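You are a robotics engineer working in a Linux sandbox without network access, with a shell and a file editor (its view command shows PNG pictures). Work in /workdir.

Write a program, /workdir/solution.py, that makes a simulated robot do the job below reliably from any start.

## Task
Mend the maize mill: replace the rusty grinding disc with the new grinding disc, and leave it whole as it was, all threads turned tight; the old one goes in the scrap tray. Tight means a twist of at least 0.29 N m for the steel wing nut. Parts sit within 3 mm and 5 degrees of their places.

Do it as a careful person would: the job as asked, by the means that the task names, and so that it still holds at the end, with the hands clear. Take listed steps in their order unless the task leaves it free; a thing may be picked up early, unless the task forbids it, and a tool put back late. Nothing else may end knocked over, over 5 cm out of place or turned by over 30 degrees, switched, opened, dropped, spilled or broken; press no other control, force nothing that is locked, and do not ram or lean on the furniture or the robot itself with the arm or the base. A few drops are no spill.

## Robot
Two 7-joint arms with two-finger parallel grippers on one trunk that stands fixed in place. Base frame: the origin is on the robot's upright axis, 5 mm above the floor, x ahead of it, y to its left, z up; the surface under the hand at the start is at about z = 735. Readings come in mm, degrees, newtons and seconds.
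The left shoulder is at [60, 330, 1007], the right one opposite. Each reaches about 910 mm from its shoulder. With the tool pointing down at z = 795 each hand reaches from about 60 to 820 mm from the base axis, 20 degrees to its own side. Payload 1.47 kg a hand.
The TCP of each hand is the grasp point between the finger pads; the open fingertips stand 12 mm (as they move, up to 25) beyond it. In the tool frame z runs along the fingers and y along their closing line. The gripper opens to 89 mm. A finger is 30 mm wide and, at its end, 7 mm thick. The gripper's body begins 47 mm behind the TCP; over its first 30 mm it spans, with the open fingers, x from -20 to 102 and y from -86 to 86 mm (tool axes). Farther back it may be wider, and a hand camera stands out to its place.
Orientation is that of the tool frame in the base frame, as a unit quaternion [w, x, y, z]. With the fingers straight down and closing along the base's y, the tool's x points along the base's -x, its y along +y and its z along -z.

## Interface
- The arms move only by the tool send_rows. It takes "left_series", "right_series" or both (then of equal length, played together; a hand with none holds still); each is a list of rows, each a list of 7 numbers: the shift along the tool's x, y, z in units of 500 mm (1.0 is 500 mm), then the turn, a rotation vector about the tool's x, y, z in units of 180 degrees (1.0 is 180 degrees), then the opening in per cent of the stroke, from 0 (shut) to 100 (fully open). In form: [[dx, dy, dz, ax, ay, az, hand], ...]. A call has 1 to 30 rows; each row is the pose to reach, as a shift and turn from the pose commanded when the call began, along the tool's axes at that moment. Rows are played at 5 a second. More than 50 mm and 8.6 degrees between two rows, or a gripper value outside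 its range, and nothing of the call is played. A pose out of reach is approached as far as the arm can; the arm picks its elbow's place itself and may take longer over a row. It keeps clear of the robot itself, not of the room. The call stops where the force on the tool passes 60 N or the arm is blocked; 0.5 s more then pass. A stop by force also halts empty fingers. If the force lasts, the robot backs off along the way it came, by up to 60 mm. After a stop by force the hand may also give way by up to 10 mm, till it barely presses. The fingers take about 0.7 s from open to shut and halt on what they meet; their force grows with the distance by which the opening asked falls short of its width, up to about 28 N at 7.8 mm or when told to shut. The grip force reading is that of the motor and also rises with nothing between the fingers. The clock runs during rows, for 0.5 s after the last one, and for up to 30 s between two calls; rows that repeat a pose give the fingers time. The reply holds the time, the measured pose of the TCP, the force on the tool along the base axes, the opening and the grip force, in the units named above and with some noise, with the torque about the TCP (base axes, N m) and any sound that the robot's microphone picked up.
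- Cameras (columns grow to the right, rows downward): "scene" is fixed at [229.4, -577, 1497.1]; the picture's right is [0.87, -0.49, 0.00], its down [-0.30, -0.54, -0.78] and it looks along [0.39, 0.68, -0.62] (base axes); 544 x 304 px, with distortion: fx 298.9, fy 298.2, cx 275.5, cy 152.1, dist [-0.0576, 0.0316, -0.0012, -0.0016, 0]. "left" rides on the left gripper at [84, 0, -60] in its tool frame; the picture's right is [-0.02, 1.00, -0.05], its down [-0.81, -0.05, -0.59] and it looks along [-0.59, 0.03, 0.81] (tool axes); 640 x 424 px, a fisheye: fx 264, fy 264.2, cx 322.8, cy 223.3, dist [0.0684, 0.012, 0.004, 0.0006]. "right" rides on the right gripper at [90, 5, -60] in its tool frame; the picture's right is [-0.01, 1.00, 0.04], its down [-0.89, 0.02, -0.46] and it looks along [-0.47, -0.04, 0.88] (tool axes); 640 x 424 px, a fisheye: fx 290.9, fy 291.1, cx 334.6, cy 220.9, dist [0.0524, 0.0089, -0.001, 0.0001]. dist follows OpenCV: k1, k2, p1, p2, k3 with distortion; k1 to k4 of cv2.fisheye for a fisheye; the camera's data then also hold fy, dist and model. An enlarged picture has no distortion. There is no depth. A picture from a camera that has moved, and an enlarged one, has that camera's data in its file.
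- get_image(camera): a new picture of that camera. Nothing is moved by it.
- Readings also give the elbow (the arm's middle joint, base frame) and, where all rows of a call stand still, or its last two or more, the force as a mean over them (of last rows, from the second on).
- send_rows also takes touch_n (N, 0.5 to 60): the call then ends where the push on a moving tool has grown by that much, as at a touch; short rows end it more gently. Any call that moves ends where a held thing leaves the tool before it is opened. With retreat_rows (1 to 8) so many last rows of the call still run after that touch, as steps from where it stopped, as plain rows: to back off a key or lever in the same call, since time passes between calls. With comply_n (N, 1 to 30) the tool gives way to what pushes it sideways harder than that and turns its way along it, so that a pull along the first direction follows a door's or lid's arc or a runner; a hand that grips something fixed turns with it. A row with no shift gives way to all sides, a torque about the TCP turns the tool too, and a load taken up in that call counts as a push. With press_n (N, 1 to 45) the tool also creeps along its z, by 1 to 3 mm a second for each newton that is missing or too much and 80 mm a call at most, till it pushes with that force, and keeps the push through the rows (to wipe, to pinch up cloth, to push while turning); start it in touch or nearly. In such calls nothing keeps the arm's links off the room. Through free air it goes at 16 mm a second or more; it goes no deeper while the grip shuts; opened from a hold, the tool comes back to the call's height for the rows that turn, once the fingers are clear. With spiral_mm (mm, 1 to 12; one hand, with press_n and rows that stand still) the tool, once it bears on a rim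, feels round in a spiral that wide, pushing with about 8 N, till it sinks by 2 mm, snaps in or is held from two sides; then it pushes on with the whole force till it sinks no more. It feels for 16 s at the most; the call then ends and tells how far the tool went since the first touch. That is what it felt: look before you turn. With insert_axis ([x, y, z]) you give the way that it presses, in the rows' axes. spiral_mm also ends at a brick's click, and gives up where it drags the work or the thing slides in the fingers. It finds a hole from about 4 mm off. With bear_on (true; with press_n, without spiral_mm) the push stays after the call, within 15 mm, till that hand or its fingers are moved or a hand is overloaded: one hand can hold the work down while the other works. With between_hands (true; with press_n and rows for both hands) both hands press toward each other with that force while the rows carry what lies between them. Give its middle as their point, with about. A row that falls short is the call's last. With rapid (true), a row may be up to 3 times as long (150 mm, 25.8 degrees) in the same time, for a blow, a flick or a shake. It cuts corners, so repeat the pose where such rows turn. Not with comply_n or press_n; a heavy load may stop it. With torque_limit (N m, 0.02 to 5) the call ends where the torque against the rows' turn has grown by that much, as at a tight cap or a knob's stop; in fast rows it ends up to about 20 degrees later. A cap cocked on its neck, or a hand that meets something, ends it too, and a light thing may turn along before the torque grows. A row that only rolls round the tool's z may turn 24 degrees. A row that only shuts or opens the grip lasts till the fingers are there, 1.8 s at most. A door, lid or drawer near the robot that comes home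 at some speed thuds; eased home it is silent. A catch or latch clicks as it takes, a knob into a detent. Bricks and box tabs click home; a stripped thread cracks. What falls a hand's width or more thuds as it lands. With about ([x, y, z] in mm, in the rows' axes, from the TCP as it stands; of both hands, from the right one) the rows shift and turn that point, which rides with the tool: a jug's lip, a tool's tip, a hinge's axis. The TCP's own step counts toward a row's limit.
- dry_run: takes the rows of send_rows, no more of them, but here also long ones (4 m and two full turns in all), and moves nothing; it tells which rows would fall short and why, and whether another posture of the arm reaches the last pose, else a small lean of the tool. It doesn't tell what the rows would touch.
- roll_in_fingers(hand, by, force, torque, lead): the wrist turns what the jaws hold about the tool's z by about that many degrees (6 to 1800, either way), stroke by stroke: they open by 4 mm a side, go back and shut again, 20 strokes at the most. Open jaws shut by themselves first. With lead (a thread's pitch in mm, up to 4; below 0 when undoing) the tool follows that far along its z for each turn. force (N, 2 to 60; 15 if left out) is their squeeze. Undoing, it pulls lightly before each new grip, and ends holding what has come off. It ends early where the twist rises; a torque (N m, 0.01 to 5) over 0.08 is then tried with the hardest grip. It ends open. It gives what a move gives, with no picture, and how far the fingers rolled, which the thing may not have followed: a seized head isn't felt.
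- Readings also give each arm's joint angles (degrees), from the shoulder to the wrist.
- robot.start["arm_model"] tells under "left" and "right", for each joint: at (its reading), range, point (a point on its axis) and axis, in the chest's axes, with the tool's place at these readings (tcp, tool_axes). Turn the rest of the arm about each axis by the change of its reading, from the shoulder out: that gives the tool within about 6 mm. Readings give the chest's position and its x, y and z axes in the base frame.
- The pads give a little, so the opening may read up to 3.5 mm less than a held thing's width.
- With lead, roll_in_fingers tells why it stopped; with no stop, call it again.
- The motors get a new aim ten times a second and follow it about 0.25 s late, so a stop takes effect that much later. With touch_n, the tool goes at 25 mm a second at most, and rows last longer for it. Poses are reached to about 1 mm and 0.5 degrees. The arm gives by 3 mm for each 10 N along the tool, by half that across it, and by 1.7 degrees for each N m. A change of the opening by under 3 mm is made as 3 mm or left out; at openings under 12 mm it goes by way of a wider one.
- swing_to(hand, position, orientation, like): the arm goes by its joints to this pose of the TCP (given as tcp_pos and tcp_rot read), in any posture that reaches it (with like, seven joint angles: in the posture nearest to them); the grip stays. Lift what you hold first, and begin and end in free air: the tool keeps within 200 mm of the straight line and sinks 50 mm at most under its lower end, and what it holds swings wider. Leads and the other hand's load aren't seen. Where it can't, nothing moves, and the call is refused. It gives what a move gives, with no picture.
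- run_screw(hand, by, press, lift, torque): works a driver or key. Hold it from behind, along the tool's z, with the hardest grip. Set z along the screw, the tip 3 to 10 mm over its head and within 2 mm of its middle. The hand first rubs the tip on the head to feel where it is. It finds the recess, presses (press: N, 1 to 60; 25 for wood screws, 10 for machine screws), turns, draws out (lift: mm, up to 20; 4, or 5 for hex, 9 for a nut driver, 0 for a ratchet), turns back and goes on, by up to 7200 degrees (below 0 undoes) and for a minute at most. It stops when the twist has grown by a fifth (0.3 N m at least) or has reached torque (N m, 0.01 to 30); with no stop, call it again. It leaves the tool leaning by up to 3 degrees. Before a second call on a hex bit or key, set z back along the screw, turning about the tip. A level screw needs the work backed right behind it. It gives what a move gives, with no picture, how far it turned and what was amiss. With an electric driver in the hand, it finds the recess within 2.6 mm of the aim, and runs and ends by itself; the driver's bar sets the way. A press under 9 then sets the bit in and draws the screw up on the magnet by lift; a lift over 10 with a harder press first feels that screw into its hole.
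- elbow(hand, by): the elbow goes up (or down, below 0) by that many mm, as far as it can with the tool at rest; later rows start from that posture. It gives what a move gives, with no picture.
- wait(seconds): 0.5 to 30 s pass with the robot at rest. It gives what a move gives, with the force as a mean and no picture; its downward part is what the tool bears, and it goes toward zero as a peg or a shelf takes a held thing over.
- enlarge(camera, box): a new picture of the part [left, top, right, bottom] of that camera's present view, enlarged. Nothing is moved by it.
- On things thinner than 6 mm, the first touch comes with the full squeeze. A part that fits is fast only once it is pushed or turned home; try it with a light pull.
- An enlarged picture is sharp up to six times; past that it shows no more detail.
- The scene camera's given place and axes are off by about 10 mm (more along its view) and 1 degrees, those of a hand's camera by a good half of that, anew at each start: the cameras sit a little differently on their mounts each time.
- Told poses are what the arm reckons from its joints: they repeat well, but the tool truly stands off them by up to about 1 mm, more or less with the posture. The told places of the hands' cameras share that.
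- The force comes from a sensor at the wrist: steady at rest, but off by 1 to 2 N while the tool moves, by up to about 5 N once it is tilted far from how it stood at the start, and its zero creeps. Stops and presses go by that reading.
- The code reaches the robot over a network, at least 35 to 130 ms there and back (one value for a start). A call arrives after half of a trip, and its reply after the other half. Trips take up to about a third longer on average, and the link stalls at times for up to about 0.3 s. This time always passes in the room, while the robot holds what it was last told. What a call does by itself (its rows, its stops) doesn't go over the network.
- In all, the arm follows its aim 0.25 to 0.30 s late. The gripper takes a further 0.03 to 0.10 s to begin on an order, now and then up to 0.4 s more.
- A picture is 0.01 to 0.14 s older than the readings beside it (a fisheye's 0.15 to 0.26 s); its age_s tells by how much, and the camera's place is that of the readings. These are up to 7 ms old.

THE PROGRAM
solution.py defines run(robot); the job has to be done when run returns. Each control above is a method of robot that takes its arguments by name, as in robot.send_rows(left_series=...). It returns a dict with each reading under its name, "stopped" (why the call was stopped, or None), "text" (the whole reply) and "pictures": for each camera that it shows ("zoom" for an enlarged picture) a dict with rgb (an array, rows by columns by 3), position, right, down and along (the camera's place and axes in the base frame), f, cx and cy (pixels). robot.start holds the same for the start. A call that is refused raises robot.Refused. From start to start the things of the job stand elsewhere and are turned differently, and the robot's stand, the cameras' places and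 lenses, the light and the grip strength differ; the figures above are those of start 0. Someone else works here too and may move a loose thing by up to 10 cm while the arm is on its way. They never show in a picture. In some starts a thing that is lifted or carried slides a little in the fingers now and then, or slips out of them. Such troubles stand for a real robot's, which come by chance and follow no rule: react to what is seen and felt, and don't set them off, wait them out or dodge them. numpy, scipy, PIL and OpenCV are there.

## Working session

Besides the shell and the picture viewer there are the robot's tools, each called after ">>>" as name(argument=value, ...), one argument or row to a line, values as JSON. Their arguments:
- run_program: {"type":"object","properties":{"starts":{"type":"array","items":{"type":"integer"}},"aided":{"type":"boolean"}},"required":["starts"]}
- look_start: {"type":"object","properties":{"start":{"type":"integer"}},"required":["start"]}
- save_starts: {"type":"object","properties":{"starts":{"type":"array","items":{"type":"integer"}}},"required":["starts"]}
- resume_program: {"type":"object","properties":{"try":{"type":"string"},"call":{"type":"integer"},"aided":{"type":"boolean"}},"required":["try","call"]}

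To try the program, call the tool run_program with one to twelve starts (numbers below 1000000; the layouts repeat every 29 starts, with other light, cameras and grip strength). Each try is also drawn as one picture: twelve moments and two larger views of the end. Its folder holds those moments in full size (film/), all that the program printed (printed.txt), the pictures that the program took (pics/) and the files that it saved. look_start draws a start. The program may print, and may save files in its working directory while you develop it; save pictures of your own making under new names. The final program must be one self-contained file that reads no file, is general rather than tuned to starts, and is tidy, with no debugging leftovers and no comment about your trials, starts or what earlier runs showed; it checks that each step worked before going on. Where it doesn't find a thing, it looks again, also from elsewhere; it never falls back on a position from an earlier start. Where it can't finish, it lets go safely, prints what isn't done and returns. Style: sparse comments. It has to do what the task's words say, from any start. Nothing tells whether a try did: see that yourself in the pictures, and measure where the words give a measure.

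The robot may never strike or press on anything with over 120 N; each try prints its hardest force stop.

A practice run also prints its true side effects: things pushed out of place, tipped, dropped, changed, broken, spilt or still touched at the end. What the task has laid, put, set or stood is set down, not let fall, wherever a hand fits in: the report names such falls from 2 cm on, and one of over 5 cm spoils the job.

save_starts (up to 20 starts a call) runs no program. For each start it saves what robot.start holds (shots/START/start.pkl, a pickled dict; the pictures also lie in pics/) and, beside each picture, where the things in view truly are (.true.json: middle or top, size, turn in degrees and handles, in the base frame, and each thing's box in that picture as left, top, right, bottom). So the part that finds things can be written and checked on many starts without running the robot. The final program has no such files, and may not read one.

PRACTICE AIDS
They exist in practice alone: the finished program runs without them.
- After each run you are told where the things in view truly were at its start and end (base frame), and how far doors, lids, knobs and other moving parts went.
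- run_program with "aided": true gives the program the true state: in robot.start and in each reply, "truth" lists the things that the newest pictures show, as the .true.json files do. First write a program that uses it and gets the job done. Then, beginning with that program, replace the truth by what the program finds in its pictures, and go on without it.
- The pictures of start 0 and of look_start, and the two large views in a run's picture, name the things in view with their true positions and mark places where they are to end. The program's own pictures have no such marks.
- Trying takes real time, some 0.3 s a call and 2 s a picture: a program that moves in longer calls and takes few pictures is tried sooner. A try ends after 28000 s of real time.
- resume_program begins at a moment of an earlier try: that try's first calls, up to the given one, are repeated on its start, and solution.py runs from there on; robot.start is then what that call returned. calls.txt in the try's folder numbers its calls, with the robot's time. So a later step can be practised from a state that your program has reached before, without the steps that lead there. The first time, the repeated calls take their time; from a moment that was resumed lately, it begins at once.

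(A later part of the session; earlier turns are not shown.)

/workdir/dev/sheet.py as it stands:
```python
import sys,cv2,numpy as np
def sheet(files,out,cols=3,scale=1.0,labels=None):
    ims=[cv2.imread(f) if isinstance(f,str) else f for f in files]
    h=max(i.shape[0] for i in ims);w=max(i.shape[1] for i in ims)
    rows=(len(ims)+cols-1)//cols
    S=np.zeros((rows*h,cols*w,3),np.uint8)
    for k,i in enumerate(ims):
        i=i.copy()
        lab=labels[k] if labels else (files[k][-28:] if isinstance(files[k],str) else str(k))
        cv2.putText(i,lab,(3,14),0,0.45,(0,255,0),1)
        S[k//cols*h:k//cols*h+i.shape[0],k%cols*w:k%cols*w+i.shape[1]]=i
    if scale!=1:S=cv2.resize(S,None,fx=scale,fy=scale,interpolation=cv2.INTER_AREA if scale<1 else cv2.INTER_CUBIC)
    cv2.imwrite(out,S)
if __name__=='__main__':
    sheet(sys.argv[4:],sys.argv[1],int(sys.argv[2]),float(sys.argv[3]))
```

```bash
cd /workdir; mkdir -p src; cat > src/a_head.py <<'E'
"""Replace the rusty grinding disc of the maize mill.

Parts are found by fitting edge models to pictures from the hand cameras. The left hand
takes the mill apart and rebuilds it; the right hand serves the scrap tray.
Lengths are in mm, angles in degrees. Part dimensions are those of a mill of scale 1.
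"""
import cv2
import numpy as np
from scipy import ndimage
from scipy.spatial import ConvexHull
from scipy.spatial.transform import Rotation

UP = np.array([0., 0., 1.])
DOWN = np.diag([-1., 1., -1.])
STROKE = 88.7


class Trouble(Exception):
    pass


def vec(*v):
    return np.array(v, float)


def unit(v):
    return v / np.maximum(np.linalg.norm(v, axis=-1, keepdims=True), 1e-9)


def rot(v):
    return cv2.Rodrigues(np.radians(np.asarray(v, float)))[0]


def rotvec(R):
    return np.degrees(Rotation.from_matrix(R).as_rotvec())


def rot_z(a):
    return rot([0, 0, a])


def heading(v):
    return float(np.degrees(np.arctan2(v[1], v[0])))


def wrap(a, period=360.):
    return (a + period / 2) % period - period / 2


class Pose:
    def __init__(self, p=(0, 0, 0), R=None):
        self.p = np.array(p, float)
        self.R = np.eye(3) if R is None else R

    def __mul__(self, other):
        return Pose(self.p + self.R @ other.p, self.R @ other.R)

    def __call__(self, points):
        return np.asarray(points, float) @ self.R.T + self.p

    def inv(self):
        return Pose(-self.R.T @ self.p, self.R.T)

    def shifted(self, d):
        return Pose(self.p + d, self.R)

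    def raised(self, h):
        return self.shifted(h * UP)

    def at_height(self, z):
        return self.raised(z - self.p[2])

    @property
    def yaw(self):
        return heading(self.R[:, 0])

    @property
    def tilt(self):
        return float(np.degrees(np.arccos(np.clip(self.R[2, 2], -1, 1))))


def upright(p, yaw):
    return Pose(p, rot_z(yaw))
E
cat > src/b_arm.py <<'E'


# ---------------------------------------------------------------- arms

def tip_reach(width):
    """How far the fingertips stand beyond the TCP at this opening."""
    return float(np.sqrt(55 ** 2 - (35.47 - (STROKE - width) / 2) ** 2) - 30.04)


def tool_rotation(yaw, lean=(0, 0, 0)):
    return rot(lean) @ rot_z(yaw) @ DOWN


def split_rotation(R):
    """Yaw and lean (a level rotation vector) of a tool rotation."""
    axis = np.cross(-UP, R[:, 2])
    lean = unit(axis) * np.degrees(np.arctan2(np.linalg.norm(axis), -R[2, 2]))
    return heading((rot(-lean) @ R @ DOWN)[:, 0]), lean


class Arm:
    def __init__(self, robot, side):
        self.robot, self.side = robot, side
        self.sign = 1 if side == 'left' else -1
        self.shoulder = vec(*robot.start['arm_model'][side]['point'][0]) + robot.start['chest position']
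        self.read(robot.start)
        self.aim, self.settled = self.pose, 1
        self.opening = min(self.width, STROKE)

    def read(self, reply):
        w, x, y, z = reply[self.side + '_tcp_rot']
        self.pose = Pose(reply[self.side + '_tcp_pos'], Rotation.from_quat([x, y, z, w]).as_matrix())
        self.width = reply[self.side + '_grip_width']
        self.force = vec(*reply[self.side + '_ft_force'])
        self.moment = vec(*reply[self.side + '_moment'])
        self.joints = reply[self.side + '_joint angles']
        self.elbow = vec(*reply[self.side + '_elbow'])
        self.stopped, self.text = reply['stopped'], reply['text']

    def bearing(self, p):
        return heading(p - self.shoulder)

    def middle_yaw(self, p):
        """The tool's yaw at which the last joint is in the middle of its range."""
        return self.bearing(p) + 180 * self.sign

    def wrist_turn(self, pose):
        return wrap(split_rotation(pose.R)[0] - self.middle_yaw(pose.p))

    def wrist(self, pose):
        z = pose.R[:, 2]
        flange = pose.p - 246.8 * z
        out = flange - self.shoulder
        return flange - 76 * unit(out - z * (out @ z))

    def slack(self, pose):
        """Arm length to spare at this pose."""
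        return 648.8 - float(np.linalg.norm(self.wrist(pose) - self.shoulder))

    def between(self, a, b, step=45., turn=8.):
        """Poses from a to b, turning the way the last joint allows."""
        (_, la), (_, lb) = split_rotation(a.R), split_rotation(b.R)
        ya, yb = (self.middle_yaw(c.p) + self.wrist_turn(c) for c in (a, b))
        n = max(np.linalg.norm(b.p - a.p) / step, (abs(yb - ya) + np.linalg.norm(lb - la)) / turn, 1)
        ts = np.linspace(0, 1, int(np.ceil(n - 1e-6)) + 1)[1:]
        return [Pose(a.p + t * (b.p - a.p), tool_rotation(ya + t * (yb - ya), la + t * (lb - la))) for t in ts]

    def play(self, steps, **options):
        """Run through poses and openings; False if the motion was stopped."""
        for first in range(0, len(steps), 30):
            back, pose, rows = self.aim.inv(), self.aim, []
            for step in steps[first:first + 30]:
                if isinstance(step, Pose):
                    pose = step
                else:
                    self.opening = float(np.clip(step, 0, STROKE))
                d = back * pose
                row = np.r_[d.p / 500, rotvec(d.R) / 180, 100 * self.opening / STROKE]
                rows.append([round(float(v), 7) for v in row])
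            self.read(self.robot.send_rows(**{self.side + '_series': rows}, **options))
            self.short = 'out of reach' in self.text
            if self.stopped or self.short or 'press_n' in options or 'comply_n' in options:
                self.aim, self.settled = self.pose, 0
            else:
                self.aim = pose
            if self.stopped:
                return False
        return True

    def move(self, *goals, step=45., turn=8., hold=0, **options):
        steps, last = [], self.aim
        for goal in goals:
            if isinstance(goal, Pose):
                steps += self.between(last, goal, step, turn)
                last = goal
            else:
                steps.append(goal)
        return self.play(steps + [last] * hold, **options)

    def jaws(self, opening):
        self.play([opening])
        return self.width
E
cat > dev/dbg.py <<'E'

import pickle
np.set_printoptions(suppress=True, precision=2, linewidth=200)
def extra(t): return [l for l in t.split('\n') if not l.startswith(('left_', 'right_', 'chest', 'time', 'left joints', 'right joints'))]
def say(a, t):
    print(t, a.pose.p, 'res', a.pose.p - a.aim.p, rotvec(a.pose.R @ a.aim.R.T), 'w', a.width, 'f', a.force, 'm', a.moment, 'q4,7', a.joints[3], a.joints[6], a.stopped, extra(a.text), a.text.split('\n')[0])
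NSNAP = [0]
def snap(a, tag, target=None, half=None):
    r = a.robot
    if target is None:
        o = r.get_image(camera=a.side); p = o['pictures'][a.side]
    else:
        c = a.cam0; T = a.pose * a.cam0_pose
        v = T.inv()(target); th = np.arctan2(np.hypot(v[0], v[1]), v[2]); th *= 1 + c['dist'][0] * th ** 2
        u = unit(v[:2]) * th * c['f'] + [c['cx'], c['cy']]; h = max(50, c['f'] * np.arctan(half / np.linalg.norm(v)))
        o = r.enlarge(camera=a.side, box=[int(max(0, u[0] - h)), int(max(0, u[1] - h)), int(min(640, u[0] + h)), int(min(424, u[1] + h))]); p = o['pictures']['zoom']
    d = dict(p); d['rgb'] = cv2.imencode('.png', p['rgb'])[1]
    d.update(tool_p=a.pose.p, tool_R=a.pose.R, width=a.width, side=a.side, truth=o.get('truth'), keys=[k for k in o])
    pickle.dump(d, open(f'v{NSNAP[0]:03d}_{tag}.pkl', 'wb')); NSNAP[0] += 1
    return o
def initcam(a):
    c = a.robot.get_image(camera=a.side)['pictures'][a.side]
    a.cam0 = c; a.cam0_pose = a.pose.inv() * Pose(c['position'], np.c_[c['right'], c['down'], c['along']])
def tr(o): return [(t['name'][:7], t['centre'], t['yaw'], t['tilt']) for t in o['truth'] if 'centre' in t]
E
cat src/a_head.py src/b_arm.py dev/dbg.py > solution.py; cat >> solution.py <<'E'

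def run(robot):
    L = Arm(robot, 'left'); initcam(L)
    s = 1.025; tz = 732.6; C = vec(570.2, 2, tz); yaw = 1
    def P(p, y, lean=(0, 0, 0)): return Pose(p, tool_rotation(y, lean))
    def ring(tag, c, h, half, yaws=(0, 90, 180, 270), side=True):
        if abs(L.wrist_turn(L.aim) - L.wrist_turn(P(c, yaws[-1]))) < abs(L.wrist_turn(L.aim) - L.wrist_turn(P(c, yaws[0]))): yaws = yaws[::-1]
        for y in yaws:
            L.move(P(c + h * UP, y), hold=1); say(L, 'view'); snap(L, tag, c, half)
            if side and y in (90, 270):
                R = tool_rotation(y) @ rot([0, -35, 0])
                L.move(Pose(c - R[:, 2] * (h + 10), R), hold=1); say(L, 'view'); snap(L, tag, c, half)
    ring('full', C + 155 * UP, 125, 100)
    snap(L, 'fing'); snap(L, 'fing', L.pose([0, 0, 0]), 75)
    park = [vec(400, 20, tz), vec(400, 100, tz)]
    for k, sg in enumerate((-1, 1)):
        n = C + rot_z(yaw) @ vec(68 * s * sg, 0, (163 + 6) * s + 23.4)
        L.move(P(n + 60 * UP, yaw), 54); L.move(P(n, yaw), step=15); say(L, 'at nut')
        for i in range(16):
            st = [0] + [P(n + UP * .63 * j / 8, yaw + 22.5 * j) for j in range(1, 9)]
            n = n + .63 * UP
            if i < 15: st += [52] + [P(n, yaw + 180 - 22.5 * j) for j in range(1, 9)]
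            L.play(st); say(L, 'stroke')
        L.move(L.aim.raised(15), touch_n=6); say(L, 'lift'); L.move(L.aim.raised(40), hold=1)
        snap(L, 'heldnut', L.pose([0, 0, 20]), 35)
        g = P(park[k] + UP * (6 * s + 23.4), yaw + 180)
        L.move(g.at_height(L.aim.p[2]), g.raised(15)); say(L, 'over'); L.move(g.raised(-5), step=2, touch_n=3); say(L, 'set')
        L.move(L.aim, hold=2); say(L, 'still')
        L.jaws(60); L.move(L.aim.raised(60), STROKE); say(L, 'up')
        if k == 0: ring('nut', park[0] + 10 * UP, 70, 35)
        L.move(L.aim.at_height(1000))
    g = P(C + UP * (182 * s + 24.9), yaw + 180)
    L.move(g.raised(50), 30); L.move(g, touch_n=5); say(L, 'at bridge'); L.jaws(0); say(L, 'grip')
    L.move(g.raised(45), touch_n=15); say(L, 'lift'); L.move(g.raised(60), hold=2); say(L, 'lift')
    snap(L, 'heldbridge'); snap(L, 'heldbridge', L.pose([20, 0, 55]), 100)
    g = P(vec(400, 300, tz + (182 - 140.5) * s + 24.9), 180)
    L.move(g.at_height(L.aim.p[2]), g.raised(15)); L.move(g.raised(-5), step=2, touch_n=5); say(L, 'set')
    L.jaws(40); L.move(L.aim.raised(70), STROKE)
    ring('bridge', vec(400, 300, tz + 20), 125, 100)
    L.move(L.aim.at_height(1000))
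    ring('nobridge', C + 145 * UP, 125, 100)
    g = P(C + UP * (138 * s + 24.9), 90)
    L.move(g.raised(80), 45); L.move(g, touch_n=5); say(L, 'at cup'); L.jaws(0); say(L, 'grip')
    L.move(g.raised(20), touch_n=25); say(L, 'lift'); L.move(g.raised(70), hold=2); say(L, 'lift')
    snap(L, 'heldcup', L.pose([0, 0, 20]), 35)
    g = P(vec(400, 190, tz + 4 * s + 24.9), 90)
    L.move(g.at_height(L.aim.p[2]), g.raised(15)); L.move(g.raised(-5), step=2, touch_n=3); say(L, 'set')
    L.jaws(45); L.move(L.aim.raised(70), STROKE)
    ring('cup', vec(400, 190, tz + 9), 70, 30, (90, 180))
    L.move(L.aim.at_height(1000))
    ring('nocup', C + 145 * UP, 110, 90)
    g = P(C + UP * (124 * s + 24.4), 181)
    L.move(g.raised(80), 50); L.move(g, touch_n=5); say(L, 'at disc'); L.jaws(0); say(L, 'grip')
    L.move(g.raised(35), touch_n=30); say(L, 'lift'); L.move(g.raised(85), hold=2); say(L, 'lift')
    snap(L, 'helddisc', L.pose([0, 0, 28]), 60)
    g = P(vec(400, -100, tz + 12 * s + 24.4), 181)
    L.move(g.at_height(L.aim.p[2]), g.raised(15)); L.move(g.raised(-5), step=2, touch_n=5); say(L, 'set')
    L.jaws(55); L.move(L.aim.raised(100), STROKE)
    ring('rusty', vec(400, -100, tz + 10), 100, 60, (90, 180))
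    L.move(L.aim.at_height(1000))
    ring('bare', C + 145 * UP, 110, 90)
    L.move(L.aim.at_height(1000)); L.move(P(vec(501, 194, 1000), 90))
    ring('new', vec(501, 194, tz + 10), 100, 60, (90, 180, 300), side=False)
    L.move(L.aim.at_height(1000))
E
```

```text
(no output)
```

>>> run_program(
  starts=[24],
  aided=true,
)

```text
start 24: the program ran to its end; ended at 433 s after 188 calls; force stops 3, the hardest at 235 N; side effects: none; picture: runs/006_start24/film.png
truly, at the start (base frame, mm): new grinding disc middle [501.0, 194.0, 744.0], turned -115.0 degrees; brass thrust cup middle [570.0, 2.0, 879.0], turned -89.0 degrees; mill bridge middle [570.0, 2.0, 906.0], turned -89.0 degrees; steel wing nut middle [500.0, 1.0, 909.0], turned -89.0 degrees; steel wing nut middle [640.0, 3.0, 909.0], turned -89.0 degrees; rusty grinding disc middle [570.0, 2.0, 859.0], turned -89.0 degrees; scrap top [476.0, -266.0, 737.0], turned -111.0 degrees
truly, at the end (base frame, mm): new grinding disc middle [501.0, 194.0, 744.0], turned -115.0 degrees; brass thrust cup middle [401.0, 189.0, 742.0], turned -89.0 degrees; mill bridge middle [400.0, 300.0, 762.0], turned -90.0 degrees; steel wing nut middle [337.0, 62.0, 740.0], turned -60.0 degrees; steel wing nut middle [399.0, 102.0, 743.0], turned 159.0 degrees; rusty grinding disc middle [400.0, -100.0, 744.0], turned -89.0 degrees; scrap top [476.0, -266.0, 737.0], turned -111.0 degrees; leaflet middle [754.0, 335.0, 859.0], turned -78.0 degrees
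34 -0.23] w 88.8 f [-0.2 -0.2 -0.1] m [ 0.05 -0.04  0.01] q4,7 103.6 87.4 None ['stops so far: 3, the hardest at 235 N'] time_s: 391.8
view [400.1 -99.5 842. ] res [ 0.1  0.5 -0.6] [ 0.08  0.24 -0.16] w 88.8 f [-0.1 -0.3 -0.1] m [ 0.05 -0.02  0.01] q4,7 102.6 0.9 None ['stops so far: 3, the hardest at 235 N'] time_s: 395.3
view [ 400.4 -105.3  841.4] res [0. 0. 0.] [0. 0. 0.] w 88.8 f [-0.2 -0.4  0. ] m [ 0.07 -0.03  0.01] q4,7 98.0 1.9 None ['left hand out of reach, approached as far as the arm can: row 1 (row 1: joint 1 at its end (1 is at the shoulder); short by 7.0 mm and 4.0 degrees)', 'stops so far: 3, the hardest at 235 N'] time_s: 396.4
view [569.2   3.5 987.2] res [-1.   1.5 -0.4] [-0.11  0.    0.23] w 88.8 f [-0.3 -0.3 -0.2] m [ 0.05 -0.05  0.02] q4,7 73.4 -115.3 None ['stops so far: 3, the hardest at 235 N'] time_s: 401.0
view [569.5   3.4 987.1] res [-0.7  1.4 -0.5] [-0.08 -0.24  0.16] w 88.8 f [-0.3 -0.2  0. ] m [ 0.04 -0.04  0.01] q4,7 74.1 -27.5 None ['stops so far: 3, the hardest at 235 N'] time_s: 404.5
view [569.9  -8.2 985.2] res [0. 0. 0.] [0. 0. 0.] w 88.8 f [-0.1 -0.3 -0.1] m [0.07 0.   0.01] q4,7 65.9 -27.5 None ['left hand out of reach, approached as far as the arm can: row 2 (row 2: joint 1 at its end (1 is at the shoulder); short by 17.0 mm and 8.0 degrees)', 'stops so far: 3, the hardest at 235 N'] time_s: 405.8
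view [570.    1.8 987.3] res [-0.2 -0.2 -0.3] [ 0.23  0.34 -0.11] w 88.8 f [-0.2 -0.4 -0.1] m [ 0.06 -0.03  0.01] q4,7 73.2 60.1 None ['stops so far: 3, the hardest at 235 N'] time_s: 409.3
view [570.2   2.2 987.5] res [ 0.   0.2 -0.1] [ 0.24  0.08 -0.08] w 88.8 f [-0.4 -0.3 -0.1] m [ 0.05 -0.06  0.02] q4,7 74.7 145.8 None ['stops so far: 3, the hardest at 235 N'] time_s: 412.8
view [570.1  71.3 976. ] res [-0.1   0.47  0.1 ] [0.1  0.18 0.03] w 88.8 f [-0.3  0.7 -0.2] m [-0.09 -0.04  0.04] q4,7 107.0 134.4 None ['stops so far: 3, the hardest at 235 N'] time_s: 414.9
view [499.9 194.8 843.4] res [-1.1  0.8  0.8] [0.08 0.24 0.  ] w 88.8 f [-0.3 -0.4  0.3] m [ 0.06 -0.05  0.02] q4,7 121.9 -24.3 None ['stops so far: 3, the hardest at 235 N'] time_s: 423.8
view [501.  194.7 843.1] res [0.  0.7 0.5] [0.23 0.11 0.23] w 88.8 f [-0.2 -0.2 -0.1] m [ 0.04 -0.03  0.01] q4,7 122.2 64.3 None ['stops so far: 3, the hardest at 235 N'] time_s: 427.3
view [500.5 194.7 843.3] res [-0.5  0.7  0.7] [ 0.51 -0.03 -0.  ] w 88.8 f [-0.2 -0.3  0. ] m [ 0.06 -0.04  0.01] q4,7 124.5 175.1 None ['stops so far: 3, the hardest at 235 N'] time_s: 431.4
```

```bash
cd /workdir; grep -v "^stroke" runs/006_start24/printed.txt | sed -e "s/'stops so far: \([0-9]\), the hardest at \([0-9]*\) N'/S\1:\2/; s/left hand out of reach, approached as far as the arm can//; s/ \+/ /g; s/(1 is at the shoulder)//" | awk '!/^view/ || !/None \[(S[0-9:]*)?\]/' | cut -c1-330; grep "^stroke" runs/006_start24/printed.txt | sed -n '1,2p;15,18p;31,32p' | sed -e "s/ \+/ /g" | cut -c1-170
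```

```text
view [ 569.7 -37.4 1004.7] res [0. 0. 0.] [0. 0. 0.] w 88.8 f [ 0.2 -0.2 0.3] m [0.03 0.02 0.02] q4,7 21.6 -58.4 None [': row 3 (row 3: the arm is stretched; short by 8.0 mm and 3.0 degrees)'] time_s: 7.8
at nut [500.3 1.7 929. ] res [-0.21 0.92 -0.23] [0.11 0. 0.03] w 54.0 f [ 0.2 -0.2 0. ] m [0.03 0.02 0.01] q4,7 101.4 -149.3 None [] time_s: 29.4
lift [500.6 2. 954.1] res [ 0.09 1.22 -0.2 ] [ 0.23 -0.23 0.03] w 16.0 f [ 0.3 -0.2 0. ] m [0.04 0.05 0.01] q4,7 98.6 23.7 None [] time_s: 109.4
over [396.6 20.5 832.9] res [0. 0. 0.] [0. 0. 0.] w 16.0 f [ 0.5 -0.2 -0.1] m [0.04 0.05 0.01] q4,7 129.3 30.5 stopped in row 8 (left hand): the force on the tool passed its limit at 235 N (the readings are from after the stop); the commanded pose is now the measured one [S1:235, 'stopped in row 8 (left hand): the force on the t
set [396.8 20.5 833.2] res [0. 0. 0.] [0. 0. 0.] w 16.0 f [-0.5 0. 0.3] m [ 0.04 -0.06 0.04] q4,7 129.1 30.3 stopped in row 1 (left hand): the force on the tool changed by as much as was asked; the commanded pose now lies on the row's line, as far along as the tool got [S1:235, "stopped in row 1 (left hand): the force on the too
still [398.7 19.6 833.8] res [ 1.9 -0.9 0.6] [ 0.11 0.23 -0.46] w 16.0 f [ 0.4 -0.6 1.7] m [ 0.05 -0.15 0.01] q4,7 128.4 29.5 None [S1:235] time_s: 115.2
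up [398.8 20.7 893. ] res [ 2. 0.2 -0.2] [ 0.23 0.46 -0.46] w 88.8 f [ 0.3 -0.2 0. ] m [0.03 0.04 0.01] q4,7 125.3 37.9 None [S1:235] time_s: 118.0
view [421.4 62.3 808.1] res [0. 0. 0.] [0. 0. 0.] w 88.8 f [ 1.5 -0.3 0.2] m [0.07 0.15 0.01] q4,7 134.4 -17.6 stopped in row 8 (left hand): the force on the tool passed its limit at 65 N (the readings are from after the stop); the commanded pose is now the measured one [S2:235, 'stopped in row 8 (left hand): the force on the to
view [431.5 75.4 811.3] res [0. 0. 0.] [0. 0. 0.] w 88.8 f [0.1 2.6 2.6] m [-0.35 -0.17 0.18] q4,7 133.6 -17.2 stopped in row 5 (left hand): the force on the tool passed its limit at 68 N (the readings are from after the stop); the commanded pose is now the measured one [S3:235, 'stopped in row 5 (left hand): the force on the to
at nut [636.4 -3.9 923.7] res [-3.49 -7.12 -5.52] [ 1.83 0.13 -1.11] w 54.4 f [-0.6 2.2 -0.3] m [0.04 0.04 0.04] q4,7 58.5 -157.7 None [S3:235] time_s: 142.8
lift [636.7 -6.8 950.1] res [ -3.19 -10.02 -4.2 ] [ 1.38 -0.22 -1.34] w 17.2 f [ 0.1 -0.2 -0.1] m [0.04 0. 0.01] q4,7 53.0 14.5 None [S3:235] time_s: 223.9
over [398.5 102.2 775.7] res [-1.5 2.2 -1.45] [ 1.37 0.13 -1.34] w 16.4 f [ 0.1 -0.2 -0.3] m [0.05 0. 0.01] q4,7 139.3 8.7 None [S3:235] time_s: 228.1
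set [400. 102. 762.5] res [0. 0. 0.] [0. 0. 0.] w 16.4 f [-0.1 -0.2 0.4] m [ 0.04 -0.03 0. ] q4,7 138.8 6.7 stopped in row 9 (left hand): the force on the tool changed by as much as was asked; the commanded pose now lies on the row's line, as far along as the tool got [S3:235, "stopped in row 9 (left hand): the force on the tool
still [398.8 101.5 762.4] res [-1.2 -0.5 -0.1] [-0.11 0.12 -0.11] w 16.4 f [-0.2 -0.3 0.1] m [ 0.06 -0.03 0. ] q4,7 138.9 6.8 None [S3:235] time_s: 231.8
up [399.1 102.2 822.1] res [-0.9 0.2 -0.4] [-0.23 -0.11 -0. ] w 88.8 f [ 0.1 -0.4 -0.1] m [0.08 0.01 0. ] q4,7 139.2 16.6 None [S3:235] time_s: 234.7
at bridge [568.9 1.5 944.2] res [-1.3 -0.5 0.15] [-0. 0.23 -0.43] w 30.0 f [ 0.2 -0.3 -0.1] m [0.06 0.01 0.01] q4,7 81.6 14.2 None [S3:235] time_s: 241.8
grip [568.9 1.5 943.9] res [-1.3 -0.5 -0.15] [-0. 0.23 -0.43] w 6.0 f [-0.2 -0.8 -0.2] m [ 0.05 -0.01 0.04] q4,7 81.6 14.3 None [S3:235] time_s: 243.1
lift [568.7 0.8 988.9] res [-1.5 -1.2 -0.15] [-0. 0.23 -0.43] w 6.0 f [-0.2 -0.5 -2.7] m [ 0.08 -0.03 0. ] q4,7 75.5 15.3 None [S3:235] time_s: 245.7
lift [ 568.9 1.6 1004.1] res [-1.3 -0.4 0.05] [-0. 0.34 -0.43] w 6.0 f [ 0.1 -0.4 -2.8] m [0.07 0.01 0. ] q4,7 73.1 15.8 None [S3:235] time_s: 247.0
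set [399.4 300. 805.7] res [0. 0. 0.] [0. 0. 0.] w 6.0 f [-0.1 -0.2 -2.4] m [ 0.04 -0.01 0.01] q4,7 154.4 -10.3 stopped in row 7 (left hand): the force on the tool changed by as much as was asked; the commanded pose now lies on the row's line, as far along as the tool got [S3:235, "stopped in row 7 (left hand): the force on the 
view [572. -7.3 999.2] res [0. 0. 0.] [0. 0. 0.] w 88.8 f [-0.1 -0.4 0. ] m [ 0.07 -0.02 0.01] q4,7 64.0 -29.8 None [': row 1 (row 1: joint 1 at its end ; short by 7.0 mm and 3.0 degrees)', S3:235] time_s: 285.6
at cup [571.1 2.8 899. ] res [0.9 0.8 0.05] [ 0.16 -0.16 0.08] w 45.2 f [ 0. -0.5 -0.2] m [ 0.09 -0.02 0.01] q4,7 83.1 -24.1 None [S3:235] time_s: 306.7
grip [570.6 2.9 898.8] res [ 0.4 0.9 -0.15] [ 0.16 -0.16 0.08] w 24.4 f [-0.6 -0.4 -0.2] m [ 0.06 -0.01 0.01] q4,7 83.3 -24.0 None [S3:235] time_s: 308.0
lift [570.8 2.6 919.2] res [0.6 0.6 0.25] [ 0.16 -0.16 0.08] w 24.4 f [-0.1 -0.3 -0.7] m [ 0.05 -0.02 0.01] q4,7 81.5 -24.7 None [S3:235] time_s: 309.5
lift [571.1 2.3 968.6] res [ 0.9 0.3 -0.35] [ 0.16 -0.16 0.08] w 24.4 f [-0.1 -0.3 -0.7] m [ 0.06 -0.02 0.01] q4,7 75.9 -26.7 None [S3:235] time_s: 311.0
set [400.4 190. 761.2] res [0. 0. 0.] [0. 0. 0.] w 24.4 f [-0.1 -0.5 0.5] m [ 0.08 -0.04 0.02] q4,7 142.9 -14.3 stopped in row 10 (left hand): the force on the tool changed by as much as was asked; the commanded pose now lies on the row's line, as far along as the tool got [S3:235, "stopped in row 10 (left hand): the force on th
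view [570.6 -9.1 985.5] res [0. 0. 0.] [0. 0. 0.] w 88.8 f [-0.3 -0.8 0. ] m [ 0.12 -0.04 0. ] q4,7 65.7 -27.9 None [': row 1 (row 1: joint 1 at its end ; short by 4.0 mm and 2.0 degrees)', S3:235] time_s: 343.2
at disc [570.4 2.3 883.6] res [ 0.2 0.3 -0.5] [-0.11 -0.12 0.15] w 49.6 f [-0.2 -0.3 0.2] m [ 0.06 -0.03 0.01] q4,7 85.2 64.7 None [S3:235] time_s: 357.1
grip [570.3 2.2 883.9] res [ 0.1 0.2 -0.2] [-0.11 -0.12 0.03] w 34.8 f [ 0. -1.1 0. ] m [ 0.17 -0.02 0.01] q4,7 85.2 64.7 None [S3:235] time_s: 358.6
lift [570.1 2.6 919.4] res [-0.1 0.6 0.3] [-0.11 -0.23 0.03] w 34.8 f [ 0.1 -0.3 -4. ] m [0.04 0. 0.01] q4,7 82.6 63.5 None [S3:235] time_s: 360.7
lift [570.3 2.8 969.1] res [0.1 0.8 0. ] [-0.11 -0.12 0.03] w 34.8 f [-0.1 -0.3 -3.9] m [ 0.06 -0.03 0.01] q4,7 77.0 61.4 None [S3:235] time_s: 362.2
set [ 400.2 -100.8 769. ] res [0. 0. 0.] [0. 0. 0.] w 34.8 f [-0.5 0. -3.3] m [ 0.01 -0.06 0.01] q4,7 104.8 91.6 stopped in row 13 (left hand): the force on the tool changed by as much as was asked; the commanded pose now lies on the row's line, as far along as the tool got [S3:235, "stopped in row 13 (left hand): the force on t
view [ 400.4 -105.3 841.4] res [0. 0. 0.] [0. 0. 0.] w 88.8 f [-0.2 -0.4 0. ] m [ 0.07 -0.03 0.01] q4,7 98.0 1.9 None [': row 1 (row 1: joint 1 at its end ; short by 7.0 mm and 4.0 degrees)', S3:235] time_s: 396.4
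view [569.9 -8.2 985.2] res [0. 0. 0.] [0. 0. 0.] w 88.8 f [-0.1 -0.3 -0.1] m [0.07 0. 0.01] q4,7 65.9 -27.5 None [': row 2 (row 2: joint 1 at its end ; short by 17.0 mm and 8.0 degrees)', S3:235] time_s: 405.8
stroke [501. 1.6 930.4] res [0.49 0.82 0.54] [ 0.46 -0.23 0.03] w 52.4 f [0.1 0. 0. ] m [0.03 0.02 0. ] q4,7 101.1 -149.2 None [] time_s: 34.1
stroke [500. 1.1 930.4] res [-0.51 0.32 -0.09] [ 0.11 0. -0.43] w 52.4 f [ 0.2 -0.1 -0.2] m [0.03 0.03 0. ] q4,7 101.3 -149.1 None [] time_s: 38.8
stroke [500.4 1.5 938.6] res [-0.11 0.72 -0.07] [ 0.12 -0.11 -0.08] w 52.0 f [ 0.2 -0.3 0.2] m [0.05 0.03 0. ] q4,7 100.6 -148.5 None [] time_s: 105.2
stroke [500.2 0.8 938.8] res [-0.31 0.02 -0.5 ] [0.11 0.12 0.15] w 16.0 f [-2.4 -0.5 0.7] m [0.01 0.08 0. ] q4,7 99.7 23.1 None [] time_s: 108.1
stroke [636.2 -5.6 925.8] res [-3.69 -8.82 -4.06] [ 1.6 0.13 -1.46] w 52.4 f [ 0.2 -0.2 0. ] m [0.05 0.02 0.01] q4,7 58.4 -158.0 None ['stops so far: 3, the hardest at 23
stroke [636.1 -5.9 926.3] res [-3.79 -9.12 -4.19] [ 1.26 0.01 -1.69] w 52.4 f [0.1 0. 0. ] m [0.01 0.01 0.01] q4,7 58.7 -158.0 None ['stops so far: 3, the hardest at 235 
stroke [635.8 -6. 934.1] res [-4.09 -9.22 -4.57] [ 1.61 -0.1 -1.57] w 52.4 f [-0.4 -0.1 0.1] m [ 0.03 -0.05 0.01] q4,7 57.6 -158.2 None ['stops so far: 3, the hardest at 
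stroke [639.8 1.1 935.3] res [-0.09 -2.12 -4. ] [ 1.95 -0.44 -0.89] w 17.2 f [3.4 8.1 0.6] m [ 0.19 -0.05 0. ] q4,7 56.0 13.7 None ['stops so far: 3, the hardest at 235 N
```

View /workdir/runs/006_start24/film.png

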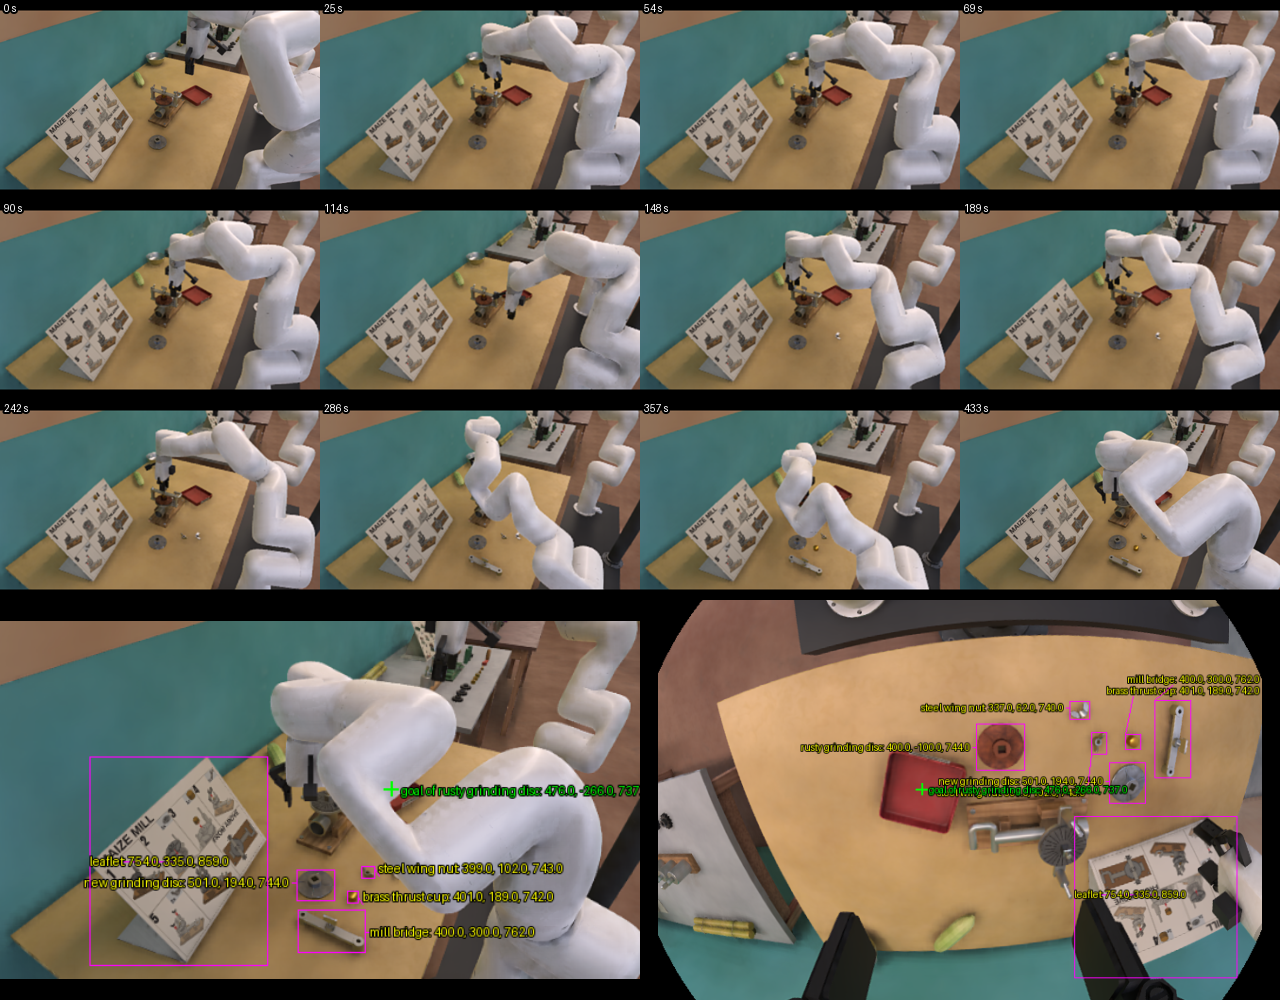

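```bash
cd /workdir; ls runs/006_start24/ | tr '\n' ' '; cat > dev/lib.py <<'E'
import sys,glob,pickle,cv2,numpy as np
sys.path.insert(0,'/workdir/dev')
from sheet import sheet
np.set_printoptions(suppress=True, precision=2, linewidth=200)
def load(f):
    d=pickle.load(open(f,'rb')); d['rgb']=cv2.imdecode(d['rgb'],1); d['name']=f.split('/')[-1][:-4]; return d
def loadall(run,pat='*'):
    return [load(f) for f in sorted(glob.glob(f'/workdir/runs/{run}*/v???_{pat}.pkl'))]
def show(ds,cols=3,scale=1,out='/workdir/dev/s.jpg'):
    sheet([d['rgb'][...,::-1] for d in ds],out,cols,scale,[d['name'] for d in ds])
E
python3 -c "
import sys;sys.path.insert(0,'dev')
from lib import *
ds=loadall('006');print(ds[0]['keys'])
show([d for d in ds if any(k in d['name'] for k in ('full','fing','held'))][:12],4,0.75)"
```

```text
calls.txt film film.png pics printed.txt solution.py v000_full.pkl v001_full.pkl v002_full.pkl v003_full.pkl v004_full.pkl v005_full.pkl v006_fing.pkl v007_fing.pkl v008_heldnut.pkl v009_nut.pkl v010_nut.pkl v011_nut.pkl v012_nut.pkl v013_nut.pkl v014_nut.pkl v015_heldnut.pkl v016_heldbridge.pkl v017_heldbridge.pkl v018_bridge.pkl v019_bridge.pkl v020_bridge.pkl v021_bridge.pkl v022_bridge.pkl v023_bridge.pkl v024_nobridge.pkl v025_nobridge.pkl v026_nobridge.pkl v027_nobridge.pkl v028_nobridge.pkl v029_nobridge.pkl v030_heldcup.pkl v031_cup.pkl v032_cup.pkl v033_cup.pkl v034_nocup.pkl v035_nocup.pkl v036_nocup.pkl v037_nocup.pkl v038_nocup.pkl v039_nocup.pkl v040_helddisc.pkl v041_rusty.pkl v042_rusty.pkl v043_rusty.pkl v044_bare.pkl v045_bare.pkl v046_bare.pkl v047_bare.pkl v048_bare.pkl v049_bare.pkl v050_new.pkl v051_new.pkl v052_new.pkl ['stopped', 'text', '2.16 times; it has an f, cx and cy of its own', 'truth', 'pictures']
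```

View /workdir/dev/s.jpg

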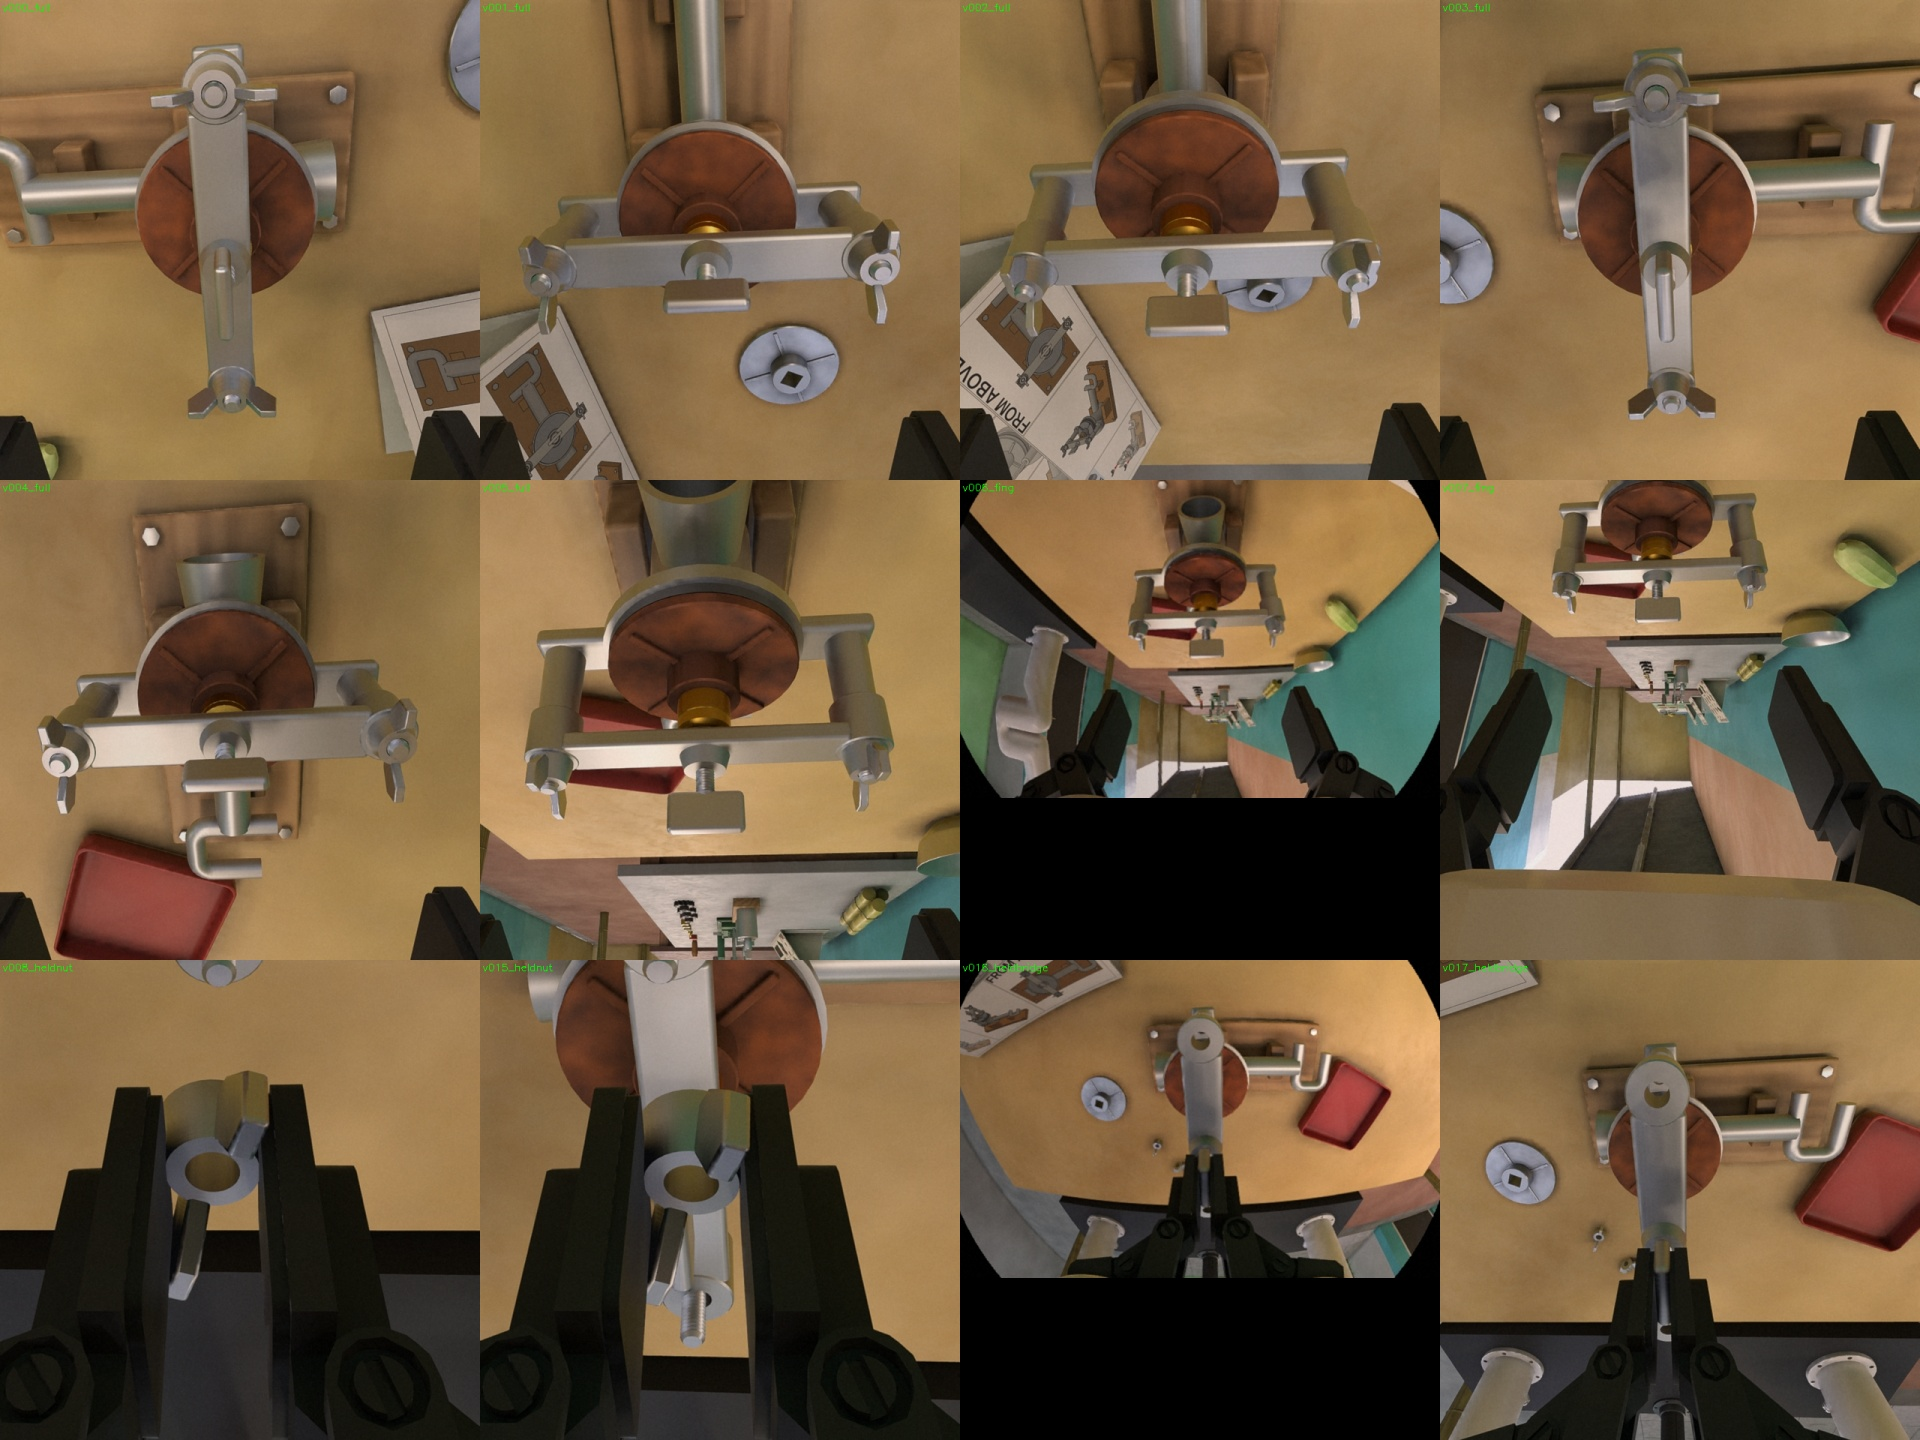

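```bash
cd /workdir; python3 -c "
import sys;sys.path.insert(0,'dev')
from lib import *
ds=loadall('006')
show([ds[i] for i in (9,20,23,29,30,32,35,40,44,47,49,51)],4,0.75)"
```

```text
(no output)
```

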